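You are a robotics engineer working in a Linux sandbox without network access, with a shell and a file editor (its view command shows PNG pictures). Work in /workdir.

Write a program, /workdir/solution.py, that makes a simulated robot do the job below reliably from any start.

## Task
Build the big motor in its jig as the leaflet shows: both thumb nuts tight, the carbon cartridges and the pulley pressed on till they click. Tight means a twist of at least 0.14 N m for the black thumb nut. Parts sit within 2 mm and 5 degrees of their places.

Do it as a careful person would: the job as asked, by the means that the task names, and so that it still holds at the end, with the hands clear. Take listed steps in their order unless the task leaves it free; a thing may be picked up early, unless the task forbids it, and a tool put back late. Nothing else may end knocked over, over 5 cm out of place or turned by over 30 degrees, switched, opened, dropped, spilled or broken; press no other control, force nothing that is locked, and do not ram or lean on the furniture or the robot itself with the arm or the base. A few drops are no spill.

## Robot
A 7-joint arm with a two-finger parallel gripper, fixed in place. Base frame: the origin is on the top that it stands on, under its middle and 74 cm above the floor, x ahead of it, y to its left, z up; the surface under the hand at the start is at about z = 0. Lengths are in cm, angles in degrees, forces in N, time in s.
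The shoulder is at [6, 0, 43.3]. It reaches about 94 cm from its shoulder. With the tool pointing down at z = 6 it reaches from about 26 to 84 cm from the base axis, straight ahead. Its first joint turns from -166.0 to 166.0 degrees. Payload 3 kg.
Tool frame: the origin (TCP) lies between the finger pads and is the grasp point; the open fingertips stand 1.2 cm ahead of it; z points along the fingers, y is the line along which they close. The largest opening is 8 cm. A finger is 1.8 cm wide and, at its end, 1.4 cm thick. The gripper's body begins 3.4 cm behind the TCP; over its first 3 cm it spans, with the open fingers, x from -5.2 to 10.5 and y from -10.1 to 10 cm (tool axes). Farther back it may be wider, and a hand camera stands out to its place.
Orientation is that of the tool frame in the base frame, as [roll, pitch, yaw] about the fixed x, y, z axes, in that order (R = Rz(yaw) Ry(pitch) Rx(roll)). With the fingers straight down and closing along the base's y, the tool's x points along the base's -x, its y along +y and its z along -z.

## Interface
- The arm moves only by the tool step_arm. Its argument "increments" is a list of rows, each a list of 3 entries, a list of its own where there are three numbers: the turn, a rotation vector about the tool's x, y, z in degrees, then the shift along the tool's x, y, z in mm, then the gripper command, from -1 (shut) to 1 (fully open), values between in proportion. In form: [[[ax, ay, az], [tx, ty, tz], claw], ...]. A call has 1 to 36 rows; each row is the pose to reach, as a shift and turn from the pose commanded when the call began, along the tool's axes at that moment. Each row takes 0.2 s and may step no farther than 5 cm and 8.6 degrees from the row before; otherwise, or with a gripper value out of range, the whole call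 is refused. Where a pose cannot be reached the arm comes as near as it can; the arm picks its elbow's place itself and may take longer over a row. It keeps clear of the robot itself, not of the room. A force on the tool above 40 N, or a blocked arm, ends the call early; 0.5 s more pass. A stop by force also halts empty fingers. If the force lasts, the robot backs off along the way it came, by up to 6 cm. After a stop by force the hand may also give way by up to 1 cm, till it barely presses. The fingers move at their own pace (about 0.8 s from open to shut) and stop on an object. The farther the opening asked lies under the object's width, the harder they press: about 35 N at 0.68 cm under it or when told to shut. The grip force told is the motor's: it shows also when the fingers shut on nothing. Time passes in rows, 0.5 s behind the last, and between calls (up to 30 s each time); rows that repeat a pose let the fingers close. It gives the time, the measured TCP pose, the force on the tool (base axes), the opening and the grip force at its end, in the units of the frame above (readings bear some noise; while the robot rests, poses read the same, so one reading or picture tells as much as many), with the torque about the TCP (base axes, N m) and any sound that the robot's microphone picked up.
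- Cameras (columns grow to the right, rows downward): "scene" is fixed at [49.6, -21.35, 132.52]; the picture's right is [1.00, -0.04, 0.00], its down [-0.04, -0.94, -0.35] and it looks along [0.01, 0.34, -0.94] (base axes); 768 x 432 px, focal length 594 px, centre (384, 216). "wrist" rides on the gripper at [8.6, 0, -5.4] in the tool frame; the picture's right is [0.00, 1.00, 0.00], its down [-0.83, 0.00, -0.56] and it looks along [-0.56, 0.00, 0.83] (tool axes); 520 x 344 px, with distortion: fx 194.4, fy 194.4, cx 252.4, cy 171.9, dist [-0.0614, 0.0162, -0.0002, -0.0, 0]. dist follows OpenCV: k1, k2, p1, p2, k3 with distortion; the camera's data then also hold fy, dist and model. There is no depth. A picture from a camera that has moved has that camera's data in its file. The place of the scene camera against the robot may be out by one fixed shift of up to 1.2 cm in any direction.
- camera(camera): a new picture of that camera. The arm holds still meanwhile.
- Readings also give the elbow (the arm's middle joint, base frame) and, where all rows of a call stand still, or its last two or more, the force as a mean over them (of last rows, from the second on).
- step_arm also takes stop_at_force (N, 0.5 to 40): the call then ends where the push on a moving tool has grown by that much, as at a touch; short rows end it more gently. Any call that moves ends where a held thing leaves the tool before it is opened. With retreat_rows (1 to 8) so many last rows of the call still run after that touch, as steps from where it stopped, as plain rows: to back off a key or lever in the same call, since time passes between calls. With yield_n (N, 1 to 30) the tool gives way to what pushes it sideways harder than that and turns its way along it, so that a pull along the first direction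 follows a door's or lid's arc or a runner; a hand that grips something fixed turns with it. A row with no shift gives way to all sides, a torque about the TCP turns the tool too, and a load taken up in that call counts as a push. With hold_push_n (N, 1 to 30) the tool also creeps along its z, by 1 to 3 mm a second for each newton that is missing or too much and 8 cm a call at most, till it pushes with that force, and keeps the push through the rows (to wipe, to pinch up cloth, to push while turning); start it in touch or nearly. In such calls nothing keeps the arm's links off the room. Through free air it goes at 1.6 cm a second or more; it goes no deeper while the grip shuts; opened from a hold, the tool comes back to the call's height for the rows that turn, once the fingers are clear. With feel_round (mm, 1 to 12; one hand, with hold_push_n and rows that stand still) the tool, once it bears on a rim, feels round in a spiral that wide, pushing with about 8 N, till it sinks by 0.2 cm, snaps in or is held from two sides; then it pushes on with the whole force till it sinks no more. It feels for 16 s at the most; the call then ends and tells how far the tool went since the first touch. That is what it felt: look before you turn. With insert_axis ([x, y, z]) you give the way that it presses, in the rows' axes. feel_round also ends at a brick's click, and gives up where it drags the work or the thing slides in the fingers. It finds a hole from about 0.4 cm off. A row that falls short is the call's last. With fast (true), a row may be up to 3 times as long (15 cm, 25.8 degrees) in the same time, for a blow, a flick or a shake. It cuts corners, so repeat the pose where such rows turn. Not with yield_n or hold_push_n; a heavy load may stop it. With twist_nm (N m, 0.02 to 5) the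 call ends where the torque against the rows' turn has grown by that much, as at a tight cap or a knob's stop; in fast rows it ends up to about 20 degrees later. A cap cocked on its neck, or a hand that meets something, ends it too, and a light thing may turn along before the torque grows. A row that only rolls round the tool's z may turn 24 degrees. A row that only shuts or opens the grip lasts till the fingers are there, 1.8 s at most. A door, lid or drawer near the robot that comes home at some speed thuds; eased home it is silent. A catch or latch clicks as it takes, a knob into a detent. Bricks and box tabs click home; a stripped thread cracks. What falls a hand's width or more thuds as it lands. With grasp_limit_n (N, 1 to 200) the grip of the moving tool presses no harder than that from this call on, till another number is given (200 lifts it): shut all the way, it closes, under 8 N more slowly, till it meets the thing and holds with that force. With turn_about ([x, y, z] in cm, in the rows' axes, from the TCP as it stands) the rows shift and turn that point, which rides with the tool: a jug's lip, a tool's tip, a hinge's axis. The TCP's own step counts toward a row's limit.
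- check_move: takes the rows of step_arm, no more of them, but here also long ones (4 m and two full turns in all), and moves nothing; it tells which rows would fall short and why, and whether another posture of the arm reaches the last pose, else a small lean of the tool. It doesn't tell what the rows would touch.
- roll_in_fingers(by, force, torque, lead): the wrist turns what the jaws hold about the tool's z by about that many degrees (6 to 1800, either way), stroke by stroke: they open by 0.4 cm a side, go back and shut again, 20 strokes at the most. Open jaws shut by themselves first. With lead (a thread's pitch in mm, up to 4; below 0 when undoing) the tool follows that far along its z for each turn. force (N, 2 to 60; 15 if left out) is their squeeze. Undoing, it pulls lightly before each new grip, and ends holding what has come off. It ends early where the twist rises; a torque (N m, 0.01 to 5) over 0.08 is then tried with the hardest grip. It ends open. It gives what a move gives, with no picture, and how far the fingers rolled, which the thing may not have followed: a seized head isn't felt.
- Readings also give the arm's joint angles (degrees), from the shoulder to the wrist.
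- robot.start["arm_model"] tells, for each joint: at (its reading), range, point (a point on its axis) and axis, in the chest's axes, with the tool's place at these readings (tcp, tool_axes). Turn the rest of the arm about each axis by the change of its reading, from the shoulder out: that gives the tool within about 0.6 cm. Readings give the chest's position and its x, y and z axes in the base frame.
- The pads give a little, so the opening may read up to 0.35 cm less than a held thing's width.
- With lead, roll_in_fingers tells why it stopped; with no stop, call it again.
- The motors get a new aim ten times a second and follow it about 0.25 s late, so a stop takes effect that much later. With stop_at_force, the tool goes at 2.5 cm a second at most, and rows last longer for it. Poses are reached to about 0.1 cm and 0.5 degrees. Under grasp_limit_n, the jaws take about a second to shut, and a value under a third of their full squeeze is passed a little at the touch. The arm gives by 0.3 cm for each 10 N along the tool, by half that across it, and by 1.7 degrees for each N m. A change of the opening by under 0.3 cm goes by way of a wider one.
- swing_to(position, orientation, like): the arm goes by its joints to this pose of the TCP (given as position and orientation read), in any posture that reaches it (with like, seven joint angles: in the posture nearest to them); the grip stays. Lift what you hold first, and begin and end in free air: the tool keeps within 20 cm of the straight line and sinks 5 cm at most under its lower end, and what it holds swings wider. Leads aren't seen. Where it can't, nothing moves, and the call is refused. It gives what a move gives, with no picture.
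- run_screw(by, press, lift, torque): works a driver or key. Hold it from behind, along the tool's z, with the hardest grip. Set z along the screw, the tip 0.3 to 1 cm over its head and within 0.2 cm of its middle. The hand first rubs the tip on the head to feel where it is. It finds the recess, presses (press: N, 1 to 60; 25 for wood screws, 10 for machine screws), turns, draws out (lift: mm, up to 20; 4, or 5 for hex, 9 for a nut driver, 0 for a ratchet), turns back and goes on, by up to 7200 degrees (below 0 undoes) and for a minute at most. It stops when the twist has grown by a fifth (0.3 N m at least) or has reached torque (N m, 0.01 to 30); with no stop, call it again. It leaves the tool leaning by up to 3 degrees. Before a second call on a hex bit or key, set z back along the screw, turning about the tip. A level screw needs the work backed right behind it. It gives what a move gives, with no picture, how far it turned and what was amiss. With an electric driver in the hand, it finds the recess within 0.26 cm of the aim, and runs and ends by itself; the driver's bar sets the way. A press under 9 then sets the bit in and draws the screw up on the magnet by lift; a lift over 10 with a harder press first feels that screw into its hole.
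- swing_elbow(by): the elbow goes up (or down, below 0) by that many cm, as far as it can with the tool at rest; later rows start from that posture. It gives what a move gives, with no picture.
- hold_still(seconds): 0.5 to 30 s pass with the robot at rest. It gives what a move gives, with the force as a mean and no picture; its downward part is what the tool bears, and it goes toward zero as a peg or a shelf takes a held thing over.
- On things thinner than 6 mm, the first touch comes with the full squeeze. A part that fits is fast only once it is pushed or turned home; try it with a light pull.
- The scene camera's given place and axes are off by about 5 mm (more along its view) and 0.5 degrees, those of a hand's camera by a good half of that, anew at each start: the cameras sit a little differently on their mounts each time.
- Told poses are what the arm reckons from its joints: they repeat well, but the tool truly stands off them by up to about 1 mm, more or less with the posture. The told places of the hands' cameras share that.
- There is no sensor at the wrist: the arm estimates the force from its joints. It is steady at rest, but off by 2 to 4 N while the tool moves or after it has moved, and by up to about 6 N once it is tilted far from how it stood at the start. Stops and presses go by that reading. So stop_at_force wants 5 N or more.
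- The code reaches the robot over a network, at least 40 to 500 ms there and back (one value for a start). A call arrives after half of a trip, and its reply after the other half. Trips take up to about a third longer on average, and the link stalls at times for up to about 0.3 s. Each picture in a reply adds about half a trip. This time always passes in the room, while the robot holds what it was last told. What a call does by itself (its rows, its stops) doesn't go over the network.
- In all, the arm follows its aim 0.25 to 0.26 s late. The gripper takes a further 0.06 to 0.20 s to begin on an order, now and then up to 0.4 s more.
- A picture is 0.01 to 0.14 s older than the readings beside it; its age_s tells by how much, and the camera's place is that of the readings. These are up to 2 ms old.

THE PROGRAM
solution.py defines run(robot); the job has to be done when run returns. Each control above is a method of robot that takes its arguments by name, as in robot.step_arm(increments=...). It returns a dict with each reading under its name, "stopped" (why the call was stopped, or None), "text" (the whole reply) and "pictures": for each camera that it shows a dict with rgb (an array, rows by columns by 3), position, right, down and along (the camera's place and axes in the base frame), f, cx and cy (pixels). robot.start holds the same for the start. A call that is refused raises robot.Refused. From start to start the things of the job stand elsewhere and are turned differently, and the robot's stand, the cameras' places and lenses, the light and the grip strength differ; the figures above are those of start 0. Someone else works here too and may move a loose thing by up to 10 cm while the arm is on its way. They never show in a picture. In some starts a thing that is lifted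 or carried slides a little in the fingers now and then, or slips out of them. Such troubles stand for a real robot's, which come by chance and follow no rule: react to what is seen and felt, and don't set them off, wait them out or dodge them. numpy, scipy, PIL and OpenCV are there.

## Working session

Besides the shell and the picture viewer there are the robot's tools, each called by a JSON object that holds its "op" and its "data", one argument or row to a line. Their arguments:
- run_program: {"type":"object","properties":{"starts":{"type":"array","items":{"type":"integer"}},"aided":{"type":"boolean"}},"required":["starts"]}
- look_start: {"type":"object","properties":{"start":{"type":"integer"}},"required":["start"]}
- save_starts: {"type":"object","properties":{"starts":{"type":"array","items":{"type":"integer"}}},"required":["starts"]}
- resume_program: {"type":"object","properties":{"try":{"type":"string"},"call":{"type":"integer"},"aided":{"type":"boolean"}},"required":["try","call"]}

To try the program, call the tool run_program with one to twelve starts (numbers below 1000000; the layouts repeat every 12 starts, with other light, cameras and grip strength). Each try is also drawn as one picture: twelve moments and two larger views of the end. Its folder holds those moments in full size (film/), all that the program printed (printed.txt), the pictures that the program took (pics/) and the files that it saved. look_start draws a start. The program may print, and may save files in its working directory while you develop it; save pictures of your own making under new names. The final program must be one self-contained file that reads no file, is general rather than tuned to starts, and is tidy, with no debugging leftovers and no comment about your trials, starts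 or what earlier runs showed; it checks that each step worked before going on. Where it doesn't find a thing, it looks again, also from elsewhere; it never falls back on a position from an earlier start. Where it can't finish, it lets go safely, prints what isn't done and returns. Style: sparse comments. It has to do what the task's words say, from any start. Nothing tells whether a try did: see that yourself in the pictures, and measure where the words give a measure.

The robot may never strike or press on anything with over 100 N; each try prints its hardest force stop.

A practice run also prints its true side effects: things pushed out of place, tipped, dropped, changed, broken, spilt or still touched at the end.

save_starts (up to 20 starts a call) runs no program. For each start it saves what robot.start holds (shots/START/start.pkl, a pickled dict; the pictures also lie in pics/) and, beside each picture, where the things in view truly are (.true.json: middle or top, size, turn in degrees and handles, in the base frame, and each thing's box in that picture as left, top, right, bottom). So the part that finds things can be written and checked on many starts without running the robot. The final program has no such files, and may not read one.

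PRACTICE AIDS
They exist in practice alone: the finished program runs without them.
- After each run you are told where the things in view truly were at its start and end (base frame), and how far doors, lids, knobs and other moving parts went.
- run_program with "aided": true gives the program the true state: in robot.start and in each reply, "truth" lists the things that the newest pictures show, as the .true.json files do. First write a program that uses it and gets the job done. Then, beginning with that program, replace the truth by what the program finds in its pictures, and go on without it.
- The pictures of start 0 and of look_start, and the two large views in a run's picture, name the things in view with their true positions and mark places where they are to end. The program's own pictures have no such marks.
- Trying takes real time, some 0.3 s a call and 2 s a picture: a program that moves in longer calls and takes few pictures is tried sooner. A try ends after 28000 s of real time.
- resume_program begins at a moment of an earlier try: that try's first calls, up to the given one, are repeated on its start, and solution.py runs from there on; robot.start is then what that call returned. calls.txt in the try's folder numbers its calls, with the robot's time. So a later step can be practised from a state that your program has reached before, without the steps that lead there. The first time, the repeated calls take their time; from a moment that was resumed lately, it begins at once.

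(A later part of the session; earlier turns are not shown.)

View /workdir/pics/v.png

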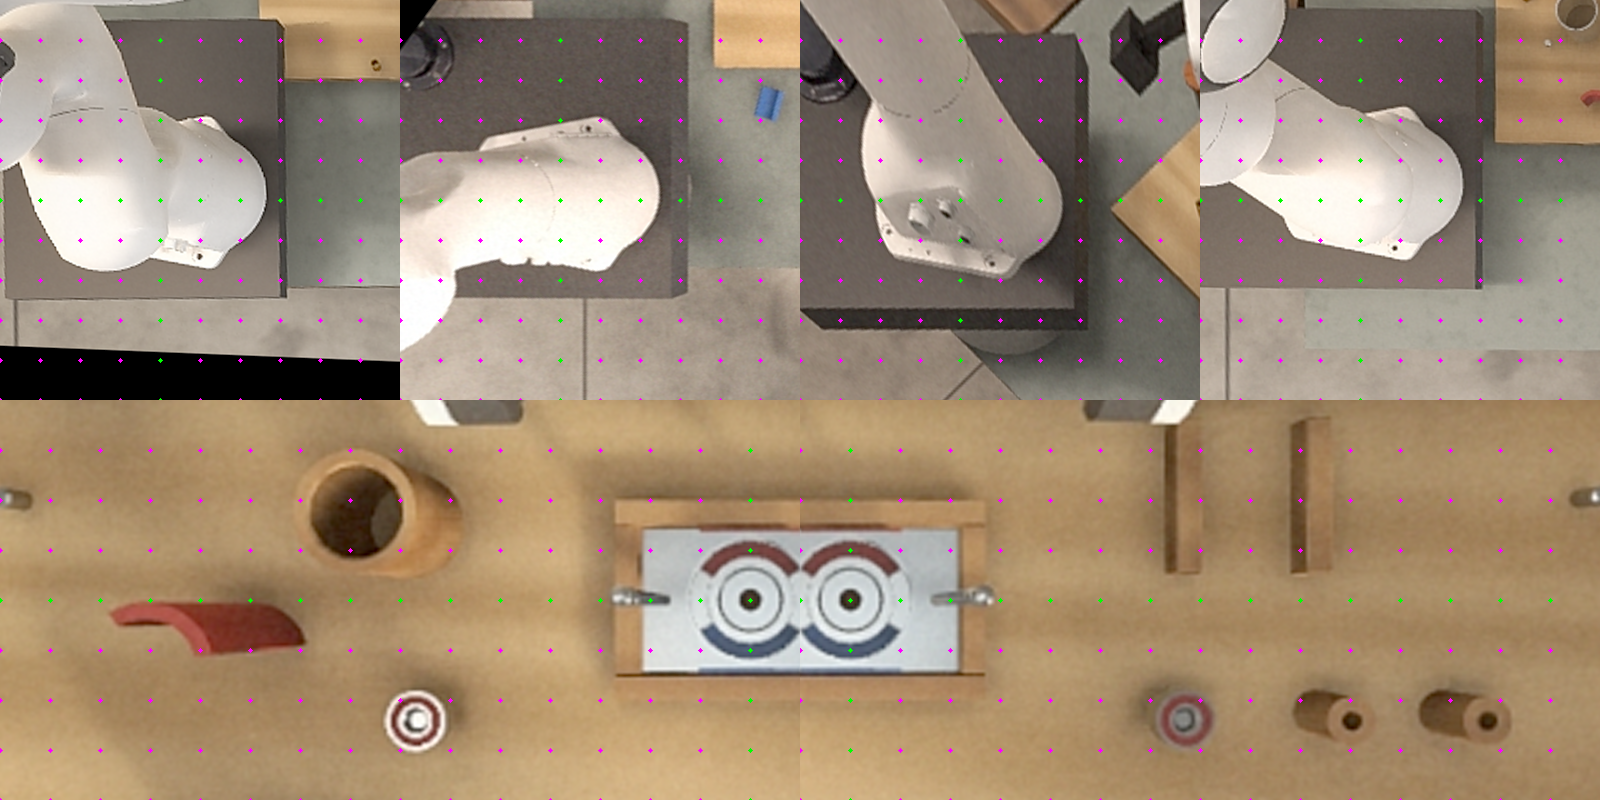

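```bash
cd /workdir && ls -la . src dev && cat src/a_geom.py
```

```text
.:
total 64
drwxr-xr-x  9 agent agent  4096 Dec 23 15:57 .
drwxr-xr-x 22 root  root   4096 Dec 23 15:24 ..
drwxr-xr-x  2 agent agent  4096 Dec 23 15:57 __pycache__
drwxr-xr-x  2 agent agent  4096 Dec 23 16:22 dev
drwxr-xr-x  2 agent agent  4096 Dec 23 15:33 pics
drwxr-xr-x 11 agent agent  4096 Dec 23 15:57 runs
drwxr-xr-x 34 agent agent  4096 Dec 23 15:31 shots
-rw-r--r--  1 agent agent 24506 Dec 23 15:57 solution.py
drwxr-xr-x  2 agent agent  4096 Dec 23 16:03 src
drwxr-xr-x  3 agent agent  4096 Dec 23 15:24 start0

dev:
total 72
drwxr-xr-x 2 agent agent 4096 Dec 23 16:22 .
drwxr-xr-x 9 agent agent 4096 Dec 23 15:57 ..
-rw-r--r-- 1 agent agent 2413 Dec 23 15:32 base.py
-rw-r--r-- 1 agent agent 1082 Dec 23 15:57 devhead.py
-rw-r--r-- 1 agent agent  698 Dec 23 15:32 e1.py
-rw-r--r-- 1 agent agent 1145 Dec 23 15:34 e2.py
-rw-r--r-- 1 agent agent  912 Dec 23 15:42 e3.py
-rw-r--r-- 1 agent agent 2428 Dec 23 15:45 e4.py
-rw-r--r-- 1 agent agent 2051 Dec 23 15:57 e5.py
-rw-r--r-- 1 agent agent 1992 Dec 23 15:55 lib.py
-rw-r--r-- 1 agent agent 2365 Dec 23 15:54 m1.py
-rw-r--r-- 1 agent agent  991 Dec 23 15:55 m2.py
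-rw-r--r-- 1 agent agent  531 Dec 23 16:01 m3.py
-rw-r--r-- 1 agent agent 3687 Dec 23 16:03 m4.py
-rw-r--r-- 1 agent agent 1076 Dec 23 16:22 m5.py
-rwxr-xr-x 1 agent agent  115 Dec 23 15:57 mk.sh
-rw-r--r-- 1 agent agent 1098 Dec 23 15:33 mont.py
-rw-r--r-- 1 agent agent  278 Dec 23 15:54 mount4.pkl

src:
total 36
drwxr-xr-x 2 agent agent  4096 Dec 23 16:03 .
drwxr-xr-x 9 agent agent  4096 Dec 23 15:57 ..
-rw-r--r-- 1 agent agent 11242 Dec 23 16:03 a_geom.py
-rw-r--r-- 1 agent agent   467 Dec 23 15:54 b_models.py
-rw-r--r-- 1 agent agent  4087 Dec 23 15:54 c_view.py
-rw-r--r-- 1 agent agent  5642 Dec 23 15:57 e_arm.py
import itertools

import cv2
import numpy as np
from scipy.spatial import ConvexHull
from scipy.spatial.transform import Rotation

X, Y, Z = np.eye(3)


# ---------------------------------------------------------------- geometry

def unit(v):
    v = np.asarray(v, float)
    return v / np.maximum(np.linalg.norm(v, axis=-1, keepdims=True), 1e-12)


def norm(v):
    return float(np.linalg.norm(v))


def angle(a, b):
    return float(np.degrees(np.arccos(np.clip(unit(a) @ unit(b), -1, 1))))


def wrap(a, period=360.):
    return (a + period / 2) % period - period / 2


def heading(v):
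    return float(np.degrees(np.arctan2(v[1], v[0])))


def rot(v):
    return cv2.Rodrigues(np.radians(np.asarray(v, float)))[0]


def rotvec(R):
    return np.degrees(Rotation.from_matrix(R).as_rotvec())


def turn_onto(a, b):
    n = np.cross(a, b)
    if norm(n) < 1e-9:
        n = np.cross(a, X if abs(a[0]) < .9 else Y)
    return rot(unit(n) * angle(a, b))


class Pose:
    def __init__(self, p=(0, 0, 0), R=None):
        self.p = np.array(p, float)
        self.R = np.eye(3) if R is None else np.array(R, float)

    def __matmul__(self, other):
        return Pose(self(other.p), self.R @ other.R)

    def __call__(self, points):
        return np.asarray(points, float) @ self.R.T + self.p

    def local(self, points):
        return (np.asarray(points, float) - self.p) @ self.R

    def inv(self):
        return Pose(-self.p @ self.R, self.R.T)

    def moved(self, shift):
        return Pose(self.p + shift, self.R)

    def turned(self, v, about=None):
        R, about = rot(v), self.p if about is None else about
        return Pose(about + R @ (self.p - about), R @ self.R)

    def toward(self, other, share):
        return Pose(self.p + share * (other.p - self.p), self.R @ rot(share * rotvec(self.R.T @ other.R)))

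    def gap(self, other):
        return norm(self.p - other.p), norm(rotvec(self.R.T @ other.R))

    @property
    def axis(self):
        return self.R[:, 2]

    @property
    def yaw(self):
        return heading(self.R[:, 0])


def at(x=0., y=0., z=0., yaw=0.):
    return Pose((x, y, z), rot(Z * yaw))


def arc(r, a0=0., a1=360., n=24, centre=(0, 0)):
    a = np.radians(np.linspace(a0, a1, n, endpoint=abs(a1 - a0) < 360))
    return np.column_stack([np.cos(a), np.sin(a)]) * np.reshape(r, (-1, 1)) + centre


def rectangle(dx, dy, centre=(0, 0)):
    return np.array([(-1, -1), (1, -1), (1, 1), (-1, 1)]) * (dx / 2, dy / 2) + centre


def spaced(a, b, step):
    n = max(1, int(round(norm(np.subtract(b, a)) / step)))
    return a + np.subtract(b, a) * ((np.arange(n) + .5) / n)[:, None]


def lifted(xy, z):
    return np.column_stack([xy, np.broadcast_to(z, len(xy))])


class Outline:
    """Signed distance to plane loops, kept as a table."""

    def __init__(self, loops):
        corners = np.vstack(loops)
        self.cell = max(.02, np.ptp(corners, axis=0).max() / 400)
        self.lo = corners.min(0) - 2
        self.size = np.ceil((corners.max(0) + 2 - self.lo) / self.cell).astype(int)
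        inside = np.zeros(self.size[::-1], np.uint8)
        cv2.fillPoly(inside, [np.round((k - self.lo) / self.cell * 16).astype(np.int32) for k in loops], 1, shift=4)
        self.table = (cv2.distanceTransform(1 - inside, cv2.DIST_L2, 0)
                      - cv2.distanceTransform(inside, cv2.DIST_L2, 0) + inside) * self.cell

    def __call__(self, u, v):
        u, v = (u - self.lo[0]) / self.cell, (v - self.lo[1]) / self.cell
        i, j = np.clip(u, 0, self.size[0] - 1), np.clip(v, 0, self.size[1] - 1)
        return self.table[(j + .5).astype(int), (i + .5).astype(int)] + np.hypot(u - i, v - j) * self.cell


class Lathe:
    """A turned body. The profile runs anticlockwise as (radius, height, material up to the next corner)."""

    def __init__(self, profile, centre=(0, 0)):
        self.centre = np.array([*centre, 0.])
        self.rz = np.array([k[:2] for k in profile], float)
        self.materials = [k[2] for k in profile]
        self.outline = Outline([np.where(self.rz[:, :1] == 0, self.rz - (1, 0), self.rz)])
        step = np.roll(self.rz, -1, 0) - self.rz
        self.normals = unit(step[:, ::-1] * (1, -1))
        self.spans = [(a, a + s, n, m) for a, s, n, m in zip(self.rz, step, self.normals, self.materials)
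                      if max(a[0], a[0] + s[0]) > 0]

    def distance(self, P):
        return self.outline(np.hypot(P[..., 0] - self.centre[0], P[..., 1] - self.centre[1]), P[..., 2])

    def edges(self, eye, step):
        eye = eye - self.centre
        for k, (r, z) in enumerate(self.rz):
            plain = self.materials[k] == self.materials[k - 1] and self.normals[k] @ self.normals[k - 1] > .9
            if r > 0 and not plain:
                ring = arc(1, n=max(10, int(6.3 * r / step)))
                yield lifted(r * ring, z) + self.centre, lifted(ring[:, ::-1] * (-1, 1), 0)
        for a, b, n, _ in self.spans:
            reach = np.hypot(*eye[:2]) * n[0]
            if n[0] > .3 and abs(a[0] * n[0] + (a[1] - eye[2]) * n[1]) < reach and norm(b - a) > .2:
                half = np.arccos((a[0] * n[0] + (a[1] - eye[2]) * n[1]) / reach)
                for phi in np.arctan2(eye[1], eye[0]) + half * np.array([-1, 1]):
                    a3, b3 = (np.array([r * np.cos(phi), r * np.sin(phi), z]) for r, z in (a, b))
                    P = spaced(a3, b3, step)
                    yield P + self.centre, np.tile(unit(b3 - a3), (len(P), 1))

    def surface(self, step):
        for a, b, n, material in self.spans:
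            for r, z in spaced(a, b, step):
                ring = arc(1, n=max(4, int(6.3 * r / step)))
                yield lifted(r * ring, z) + self.centre, lifted(n[0] * ring, n[1]), material, norm(b - a)


class Prism:
    """An upright extrusion of an anticlockwise loop, with clockwise loops as holes."""

    def __init__(self, loop, z0, z1, material, holes=()):
        self.loops = [np.array(k, float) for k in (loop, *holes)]
        self.z0, self.z1, self.material = z0, z1, material
        self.outline = Outline(self.loops)

    def distance(self, P):
        a, b = self.outline(P[..., 0], P[..., 1]), np.maximum(self.z0 - P[..., 2], P[..., 2] - self.z1)
        return np.where((a > 0) & (b > 0), np.hypot(a, b), np.maximum(a, b))

    def rim(self, loop, step):
        closed = np.vstack([loop, loop[:1]])
        run = np.r_[0, np.cumsum(np.linalg.norm(np.diff(closed, axis=0), axis=1))]
        s = spaced(np.zeros(1), run[-1:], min(step, run[-1] / 10))[:, 0]
        k = np.searchsorted(run, s) - 1
        along = unit(closed[k + 1] - closed[k])
        return closed[k] + along * (s - run[k])[:, None], along

    def edges(self, eye, step):
        for loop in self.loops:
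            xy, along = self.rim(loop, step)
            for z in (self.z1, self.z0)[:1 + (self.z1 - self.z0 > .15)]:
                yield lifted(xy, z), lifted(along, 0)
            out = unit(np.roll(loop, -1, 0) - loop)[:, ::-1] * (1, -1)
            facing = np.sum(out * (eye[:2] - loop), 1) > 0
            marked = (np.sum(out * np.roll(out, 1, 0), 1) < .5) | (facing != np.roll(facing, 1))
            if self.z1 - self.z0 > .4 and marked.any():
                z = spaced(np.array([self.z0]), np.array([self.z1]), step)[:, 0]
                P = lifted(np.repeat(loop[marked], len(z), 0), np.tile(z, marked.sum()))
                yield P, np.tile(Z, (len(P), 1))

    def surface(self, step):
        lo, hi = self.loops[0].min(0), self.loops[0].max(0)
        grid = np.mgrid[lo[0] + step / 3:hi[0]:step, lo[1] + step / 3:hi[1]:step].reshape(2, -1).T
        depth = -self.outline(*grid.T)
        grid = grid[depth > min(.1, depth.max(initial=0) / 2)]
        for z, n in ((self.z1, Z), (self.z0, -Z)):
            yield lifted(grid, z), np.tile(n, (len(grid), 1)), self.material, 2 * depth.max(initial=0)
        xy, along = self.rim(self.loops[0], step)
        for z in spaced(np.array([self.z0]), np.array([self.z1]), step)[:, 0]:
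            yield lifted(xy, z), lifted(along[:, ::-1] * (1, -1), 0), self.material, self.z1 - self.z0


class Shape:
    def __init__(self, *bodies, step=.25):
        self.bodies = bodies
        patches = [k for b in bodies for k in b.surface(step)]
        P = np.vstack([k[0] for k in patches])
        N = np.vstack([k[1] for k in patches])
        bare = self.distance(P + .08 * N) > 0
        self.points, self.normals = P[bare], N[bare]
        self.materials = np.concatenate([[k[2]] * len(k[0]) for k in patches])[bare]
        self.breadths = np.concatenate([[k[3]] * len(k[0]) for k in patches])[bare]
        corners = np.vstack([k[0] for b in bodies for k in b.edges(50 * Z, step)])
        self.hull = corners[ConvexHull(corners).vertices]
        self.middle = (corners.min(0) + corners.max(0)) / 2
        self.radius = np.linalg.norm(corners - self.middle, axis=1).max()
        self.height = corners[:, 2].max()

    def distance(self, P):
        return np.min([b.distance(P) for b in self.bodies], 0)

    def edges(self, eye, step):
        found = [k for b in self.bodies for k in b.edges(eye, step)]
        P, T = (np.vstack(k) for k in zip(*found))
        keep = (self.distance(P) > -.05) & ~self.hides(P, eye)
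        return P[keep], T[keep]

    def hides(self, P, eye, slack=.035):
        ray = unit(eye - P)
        mid = np.sum((self.middle - P) * ray, 1)
        half = self.radius ** 2 - np.sum((P + mid[:, None] * ray - self.middle) ** 2, 1)
        near = (half > 0) & (mid + np.sqrt(np.abs(half)) > 0)
        hidden = np.zeros(len(P), bool)
        if near.any():
            half = np.sqrt(half[near])
            t0, t1 = np.maximum(.06, mid[near] - half), mid[near] + half
            t = t0[:, None] + (t1 - t0)[:, None] * np.linspace(0, 1, int(10 + 11 * min(self.radius, 6)))
            depth = self.distance(P[near, None] + t[..., None] * ray[near, None])
            hidden[near] = (depth < np.where(t < .6, -slack, -.005)).any(1)
        return hidden


class Convex:
    def __init__(self, corners):
        self.corners = np.array(corners, float)
        hull = ConvexHull(self.corners)
        self.planes = np.unique(hull.equations.round(5), axis=0)
        self.faces = self.corners[hull.simplices]

    def distance(self, P):
        return (P @ self.planes[:, :3].T + self.planes[:, 3]).max(-1)

    def hides(self, P, eye, margin):
        a = P @ self.planes[:, :3].T + self.planes[:, 3] - margin
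        b = self.planes[:, :3] @ eye + self.planes[:, 3] - margin
        t = a / np.where(np.abs(a - b) < 1e-9, 1e-9, a - b)
        return np.where(a > b, t, 0).max(1).clip(0) < np.where(a < b, t, 1).min(1).clip(None, 1)

    def skin(self, step):
        points = []
        for a, b, c in self.faces:
            n = int(np.ceil(max(norm(b - a), norm(c - a), norm(c - b)) / step * 1.5))
            i, j = np.array([(i, j) for i in range(n + 1) for j in range(n + 1 - i)]).T / n
            points.append(a + i[:, None] * (b - a) + j[:, None] * (c - a))
        points = np.vstack(points)
        first = np.unique(np.round(points / step), axis=0, return_index=True)[1]
        return np.vstack([self.corners, points[first]])


def block(xs, ys, zs):
    return list(itertools.product(xs, ys, zs))
```

```bash
cd /workdir && cat src/b_models.py src/c_view.py src/e_arm.py dev/mk.sh dev/devhead.py dev/lib.py
```

```text
# ---------------------------------------------------------------- the hand

FINGER = [Convex(block((-.9, .9), (0, 1.45), (-.6, 1.2))),
          Convex(block((-.95, .95), (.7, 1.5), (-.55,)) + block((-1.05, 1.05), (1.6, 2.65), (-2.3,))),
          Convex(block((-1.05, 1.05), (1., 2.65), (-2.2, -3.5)))]
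PALM = Convex(block((-1.45, 1.45), (-9.2, 9.2), (-3.4,)) + block((-1.8, 1.8), (-10.1, 10.1), (-4.1,))
              + block((-2.6, 2.6), (-9.6, 9.6), (-9.6,)))


# ---------------------------------------------------------------- pictures and model fitting

class View:
    """A wrist picture. `mount` corrects the told camera pose; `tool` and `width` tell where the hand was."""

    def __init__(self, picture, tool, width, mount):
        axes = np.column_stack([picture[k] for k in ("right", "down", "along")])
        self.told = Pose(picture["position"], Rotation.from_matrix(axes).as_matrix())
        self.tool, self.width, self.mount = tool, width, mount
        self.focal = np.array([picture["f"], picture.get("fy", picture["f"])])
        self.centre = np.array([picture["cx"], picture["cy"]]) - .5
        self.dist = np.array(picture.get("dist", np.zeros(5)), float)
        self.rgb = picture["rgb"].astype(np.float32)
        self.smooth = cv2.GaussianBlur(self.rgb, (0, 0), .6)
        self.size = np.array(self.rgb.shape[1::-1])

    @property
    def camera(self):
        return self.told @ self.mount

    def project(self, P, camera=None):
        Q = (camera or self.camera).local(P)
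        x, y = Q[..., 0] / np.maximum(Q[..., 2], .1), Q[..., 1] / np.maximum(Q[..., 2], .1)
        k1, k2, p1, p2, k3 = self.dist
        r2 = np.minimum(x * x + y * y, 4)
        gain = 1 + r2 * (k1 + r2 * (k2 + r2 * k3))
        return np.stack([x * gain + 2 * p1 * x * y + p2 * (r2 + 2 * x * x),
                         y * gain + 2 * p2 * x * y + p1 * (r2 + 2 * y * y)], -1) * self.focal + self.centre

    def scale(self, point):
        return self.focal[0] / norm(self.camera.p - point)

    def shows(self, P, margin=.25, border=4):
        uv = self.project(P)
        seen = ((uv > border) & (uv < self.size - 1 - border)).all(1) & (self.camera.local(P)[:, 2] > 1)
        Q, eye = self.tool.local(P), self.tool.local(self.camera.p)
        seen &= ~PALM.hides(Q, eye, .3)
        for side in (1, -1):
            shift = Y * self.width / 2
            for piece in FINGER:
                seen &= ~piece.hides(Q * (1, side, 1) - shift, eye * (1, side, 1) - shift, margin)
        return seen


def sample(image, uv):
    flat = np.asarray(uv, np.float32).reshape(-1, 2)
    padded = np.vstack([flat, np.zeros((-len(flat) % 1024, 2), np.float32)]).reshape(-1, 1024, 2)
    if not len(flat):
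        return np.zeros(uv.shape[:-1] + image.shape[2:], np.float32)
    out = cv2.remap(image, padded, None, cv2.INTER_LINEAR, borderMode=cv2.BORDER_REPLICATE)
    return out.reshape((-1,) + image.shape[2:])[:len(flat)].reshape(uv.shape[:-1] + image.shape[2:])


def seen_edges(view, shape, pose, others=(), spacing=2.5, margin=.25):
    """Edge points of a shape that the view shows: in the shape's frame, in pixels, and their normals."""
    eye = view.camera.p
    P, T = shape.edges(pose.local(eye), max(.12, spacing / view.scale(pose(shape.middle))))
    W = pose(P)
    keep = view.shows(W, margin)
    for other in others:
        keep[keep] = ~other.shape.hides(other.pose.local(W[keep]), other.pose.local(eye), .02)
    P, T, W = P[keep], T[keep], W[keep]
    uv = view.project(W)
    along = unit(view.project(pose(P + .02 * T)) - uv)
    return P, uv, along[:, ::-1] * (1, -1)


def find_edges(view, uv, normal, reach):
    """Offset along each normal to the likeliest step in the picture, and how clear that step is."""
    s = np.arange(-reach - 1.5, reach + 1.51, .5)
    line = uv[:, None] + s[:, None] * normal[:, None]
    along = normal[:, None, ::-1] * (1, -1)
    colour = sum(sample(view.smooth, line + k * along) for k in (-.8, 0, .8)) / 3
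    step = np.linalg.norm(colour[:, 2:] - colour[:, :-2], axis=2)
    step /= 12 + .25 * colour.mean((1, 2))[:, None]
    s, left, mid, right = s[2:-2], step[:, :-2], step[:, 1:-1], step[:, 2:]
    merit = np.where((mid >= left) & (mid > right), mid ** .7, 0) * np.exp(-.5 * (s / (.6 * reach)) ** 2)
    k, rows = merit.argmax(1), np.arange(len(uv))
    a, b, c = left[rows, k], mid[rows, k], right[rows, k]
    offset = s[k] + .25 * np.clip((a - c) / np.minimum(a - 2 * b + c, -1e-6), -1, 1)
    return offset, np.where(merit[rows, k] > 0, np.clip((b - .06) / .3, 0, 1), 0)


# ---------------------------------------------------------------- the arm

DOWN = np.diag([-1., 1., -1.])


def pointing(yaw, pitch=0., roll=0.):
    """Tool axes, fingers down. The camera looks toward `yaw`; a positive pitch raises the camera's side."""
    return rot(Z * yaw) @ DOWN @ rot(Y * pitch) @ rot(X * roll)


def floats(v):
    return [float(k) for k in v]


class Trouble(Exception):
    pass


class Kinematics:
    REST = np.array([0., 10., 0., 110., 0., 60., -45.])

    def __init__(self, start):
        model, chest = start["arm_model"], np.array(start["chest position"])
        self.zero, self.range = np.array(model["at"]), np.array(model["range"])
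        self.points, self.axes = np.array(model["point"]) + chest, unit(model["axis"])
        self.tool = Pose(model["tcp"] + chest, Rotation.from_euler("xyz", start["orientation"], True).as_matrix())
        self.shoulder = self.points[0]

    def forward(self, q):
        R, p, points, axes = np.eye(3), np.zeros(3), np.zeros((7, 3)), np.zeros((7, 3))
        for k in range(7):
            points[k], axes[k] = R @ self.points[k] + p, R @ self.axes[k]
            turn = rot(axes[k] * (q[k] - self.zero[k]))
            R, p = turn @ R, points[k] + turn @ (p - points[k])
        return Pose(p, R) @ self.tool, points, axes

    def azimuth(self, p):
        return heading(p - self.shoulder)

    def twist(self, pose):
        """The tool's turn about its own axis, counted from the arm's direction, within the last joint's span."""
        level = turn_onto(pose.axis, -Z) @ pose.R
        return wrap(heading(-level[:, 0]) - self.azimuth(pose.p) - 45) + 45

    def solve(self, goal, seed=None, margin=5.):
        q = self.REST + [self.azimuth(goal.p), 0, 0, 0, 0, 0, 45 - self.twist(goal)] if seed is None else seed.copy()
        lo, hi = self.range[:, 0] + margin, self.range[:, 1] - margin
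        lo[3] = 29.
        for k in range(30):
            q = np.clip(q, lo, hi)
            pose, points, axes = self.forward(q)
            error = np.r_[goal.p - pose.p, 20 * np.radians(rotvec(goal.R @ pose.R.T))]
            if norm(error) < .1:
                return q
            J = np.vstack([np.cross(axes, pose.p - points).T, 20 * axes.T]) * (1, 1, .5, 1, 1, 1, 1)
            for _ in range(2):
                step = J.T @ np.linalg.solve(J @ J.T + (1 + .5 * norm(error)) * np.eye(6), error)
                J = J * ~(((q <= lo) & (step < 0)) | ((q >= hi) & (step > 0)))
            step = np.degrees(step) * (1, 1, .5, 1, 1, 1, 1)
            if np.abs(step).max() < .02:
                break
            q = q + step * min(1, 25 / np.abs(step).max())
        return None


class Arm:
    def __init__(self, robot):
        self.robot, self.kinematics, self.mount = robot, Kinematics(robot.start), Pose()
        self.read(robot.start)
        self.aim, self.opening, self.squeeze = self.tool, self.width, 15.
        told = View(robot.start["pictures"]["wrist"], self.tool, self.width, self.mount).told
        self.lens = self.tool.inv() @ told

    def read(self, reply):
        self.reply = reply
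        self.tool = Pose(reply["position"], Rotation.from_euler("xyz", reply["orientation"], True).as_matrix())
        self.width, self.force = reply["grip_width"], np.array(reply["wrist_force"])
        self.joints = np.array(reply["joint angles"])
        return reply

    def row(self, pose):
        step = self.aim.inv() @ pose
        return [floats(rotvec(step.R)), floats(step.p * 10), float(np.clip(self.opening / 4 - 1, -1, 1))]

    def follow(self, poses, step=4., turn=8., hold=0, **options):
        """Go through the poses in rows; tells why the arm stopped short, or None."""
        path, last = [], self.aim
        for pose in poses:
            far, round_ = last.gap(pose)
            n = max(1, int(np.ceil(max(far / step, round_ / turn) - 1e-6)))
            path += [last.toward(pose, (k + 1) / n) for k in range(n)]
            last = pose
        path += [last] * hold
        for k in range(0, len(path), 36):
            rows, begin = path[k:k + 36], self.aim
            reply = self.read(self.robot.step_arm(increments=[self.row(p) for p in rows],
                                                  grasp_limit_n=self.squeeze, **options))
            self.aim = rows[-1]
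            if "row's line" in (reply["stopped"] or "") and len(poses) == 1 and begin.gap(rows[-1])[0] > 1e-3:
                way = rows[-1].p - begin.p
                self.aim = begin.toward(rows[-1], (self.tool.p - begin.p) @ way / (way @ way))
            elif reply["stopped"] or "commanded pose" in reply["text"] or "hold_push_n" in options:
                self.aim = self.tool
            if reply["stopped"]:
                return reply["stopped"]
        return None

    def go(self, pose, **options):
        return self.follow([pose], **options)

    def shift(self, by, **options):
        return self.go(self.aim.moved(by), **options)

    def trim(self, goal, within=.03):
        """Correct what the servos leave over, in free air."""
        for _ in range(4):
            far, round_ = self.tool.gap(goal)
            if far < within and round_ < 6 * within:
                break
            self.go(Pose(self.aim.p + goal.p - self.tool.p, goal.R @ self.tool.R.T @ self.aim.R), step=1, hold=1)

    def fingers(self, opening, squeeze=None):
        self.opening, self.squeeze = opening, squeeze or self.squeeze
        self.go(self.aim, hold=0 if opening else 2)

    def look(self):
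        picture = self.robot.camera(camera="wrist")["pictures"]["wrist"]
        return View(picture, self.tool, self.width, self.mount)
#!/bin/bash
cd /workdir; cat src/*.py dev/devhead.py "$@" > solution.py; python3 -m py_compile solution.py && date


import pickle
SHOTS = []
def keep(v, tag='', **kw):
    c = v.told
    SHOTS.append(dict(rgb=v.rgb.astype(np.uint8), position=c.p, right=c.R[:, 0], down=c.R[:, 1], along=c.R[:, 2], f=v.focal[0], fy=v.focal[1],
                      cx=v.centre[0] + .5, cy=v.centre[1] + .5, dist=v.dist, p=v.tool.p, R=v.tool.R, w=v.width, tag=tag, mount=(v.mount.p, v.mount.R), **kw))
    return v
def dump():
    pickle.dump(SHOTS, open('shots.pkl', 'wb'))
def aim_cam(arm, target, dist, yaw, pitch=0):
    R = pointing(yaw, pitch)
    return Pose(np.array(target) - R @ (arm.lens.p + dist * arm.lens.axis), R)
def glide(arm, goal, z=20, **kw):
    k = arm.kinematics
    a = Pose([*arm.aim.p[:2], max(z, arm.aim.p[2])], arm.aim.R); b = Pose([*goal.p[:2], max(z, goal.p[2])], goal.R)
    mid = Pose((a.p + b.p) / 2); mid.R = pointing(k.azimuth(mid.p) + (k.twist(a) + k.twist(b)) / 2)
    path = [a] + ([mid] if a.gap(b)[1] > 90 else []) + [b, goal]
    r = arm.follow(path, **kw)
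    if r or arm.tool.gap(goal)[0] > .3: print('GLIDE', r, arm.tool.gap(goal), arm.reply['text'][:200])
    return r
import glob,pickle,sys,os
for f in sorted(glob.glob('/workdir/src/*.py')):
    exec(compile(open(f).read(),f,'exec'))
sys.path.insert(0,'/workdir/dev')
from mont import mont
def load(run,mount=None):
    S=pickle.load(open(f'/workdir/runs/{run}/shots.pkl','rb')); mount=mount or Pose()
    V=[]
    for s in S:
        v=View(s,Pose(s['p'],s['R']),s['w'],mount); v.tag=s.get('tag'); v.raw=s; V.append(v)
    return V
def overlay(v,items,half=None,sc=4,centre=None,flip=True,margin=.25,others=()):
    uvs=[seen_edges(v,sh,po,others,spacing=2.5,margin=margin)[1] for sh,po in items]
    c=v.project(items[0][1](items[0][0].middle)) if centre is None else np.array(centre)
    if half is None: half=int(items[0][0].radius*v.scale(items[0][1](items[0][0].middle))*1.2+5)
    o=np.round(c-half).astype(int)
    im=cv2.warpAffine(v.rgb,np.array([[1/sc,0,o[0]],[0,1/sc,o[1]]],float),(int(2*half*sc),)*2,flags=cv2.INTER_CUBIC|cv2.WARP_INVERSE_MAP).clip(0,255)
    im=(255*(im/255)**.75).astype(np.uint8)
    for uv,col in zip(uvs,[(0,255,0),(0,255,255),(255,0,255),(255,255,0)]*9):
        for p in uv: cv2.circle(im,tuple(np.round((p-o)*sc*16).astype(int).tolist()),16,col,-1,cv2.LINE_AA,4)
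    return np.ascontiguousarray(im[::-1,::-1]) if flip else im
def rzmap(views,pose,rs,zs,a0=0,a1=360,n=72):
    ring=arc(1,a0,a1,n); out=np.zeros((len(zs),len(rs)))
    for v in views:
        P=np.zeros((len(zs),len(rs),n,3)); P[...,:2]=rs[None,:,None,None]*ring; P[...,2]=zs[:,None,None]
        uv=v.project(pose(P)); t=unit(v.project(pose(P+.01*lifted(ring[:,::-1]*(-1,1),0)))-uv); nn=t[...,::-1]*(1,-1)
        a,b=sample(v.rgb,uv+.5*nn),sample(v.rgb,uv-.5*nn)
        out+=np.sqrt(np.linalg.norm(a-b,axis=-1)/(12+.25*(a+b).mean(-1)/2)).mean(-1)
    return out/len(views)
def peaks(M,rs,zs,k=10):
    from scipy.ndimage import maximum_filter
    m=(M==maximum_filter(M,7)); idx=np.argwhere(m); idx=idx[np.argsort(-M[m])][:k]
    return [(round(rs[j],2),round(zs[i],2),round(M[i,j],2)) for i,j in idx]
```

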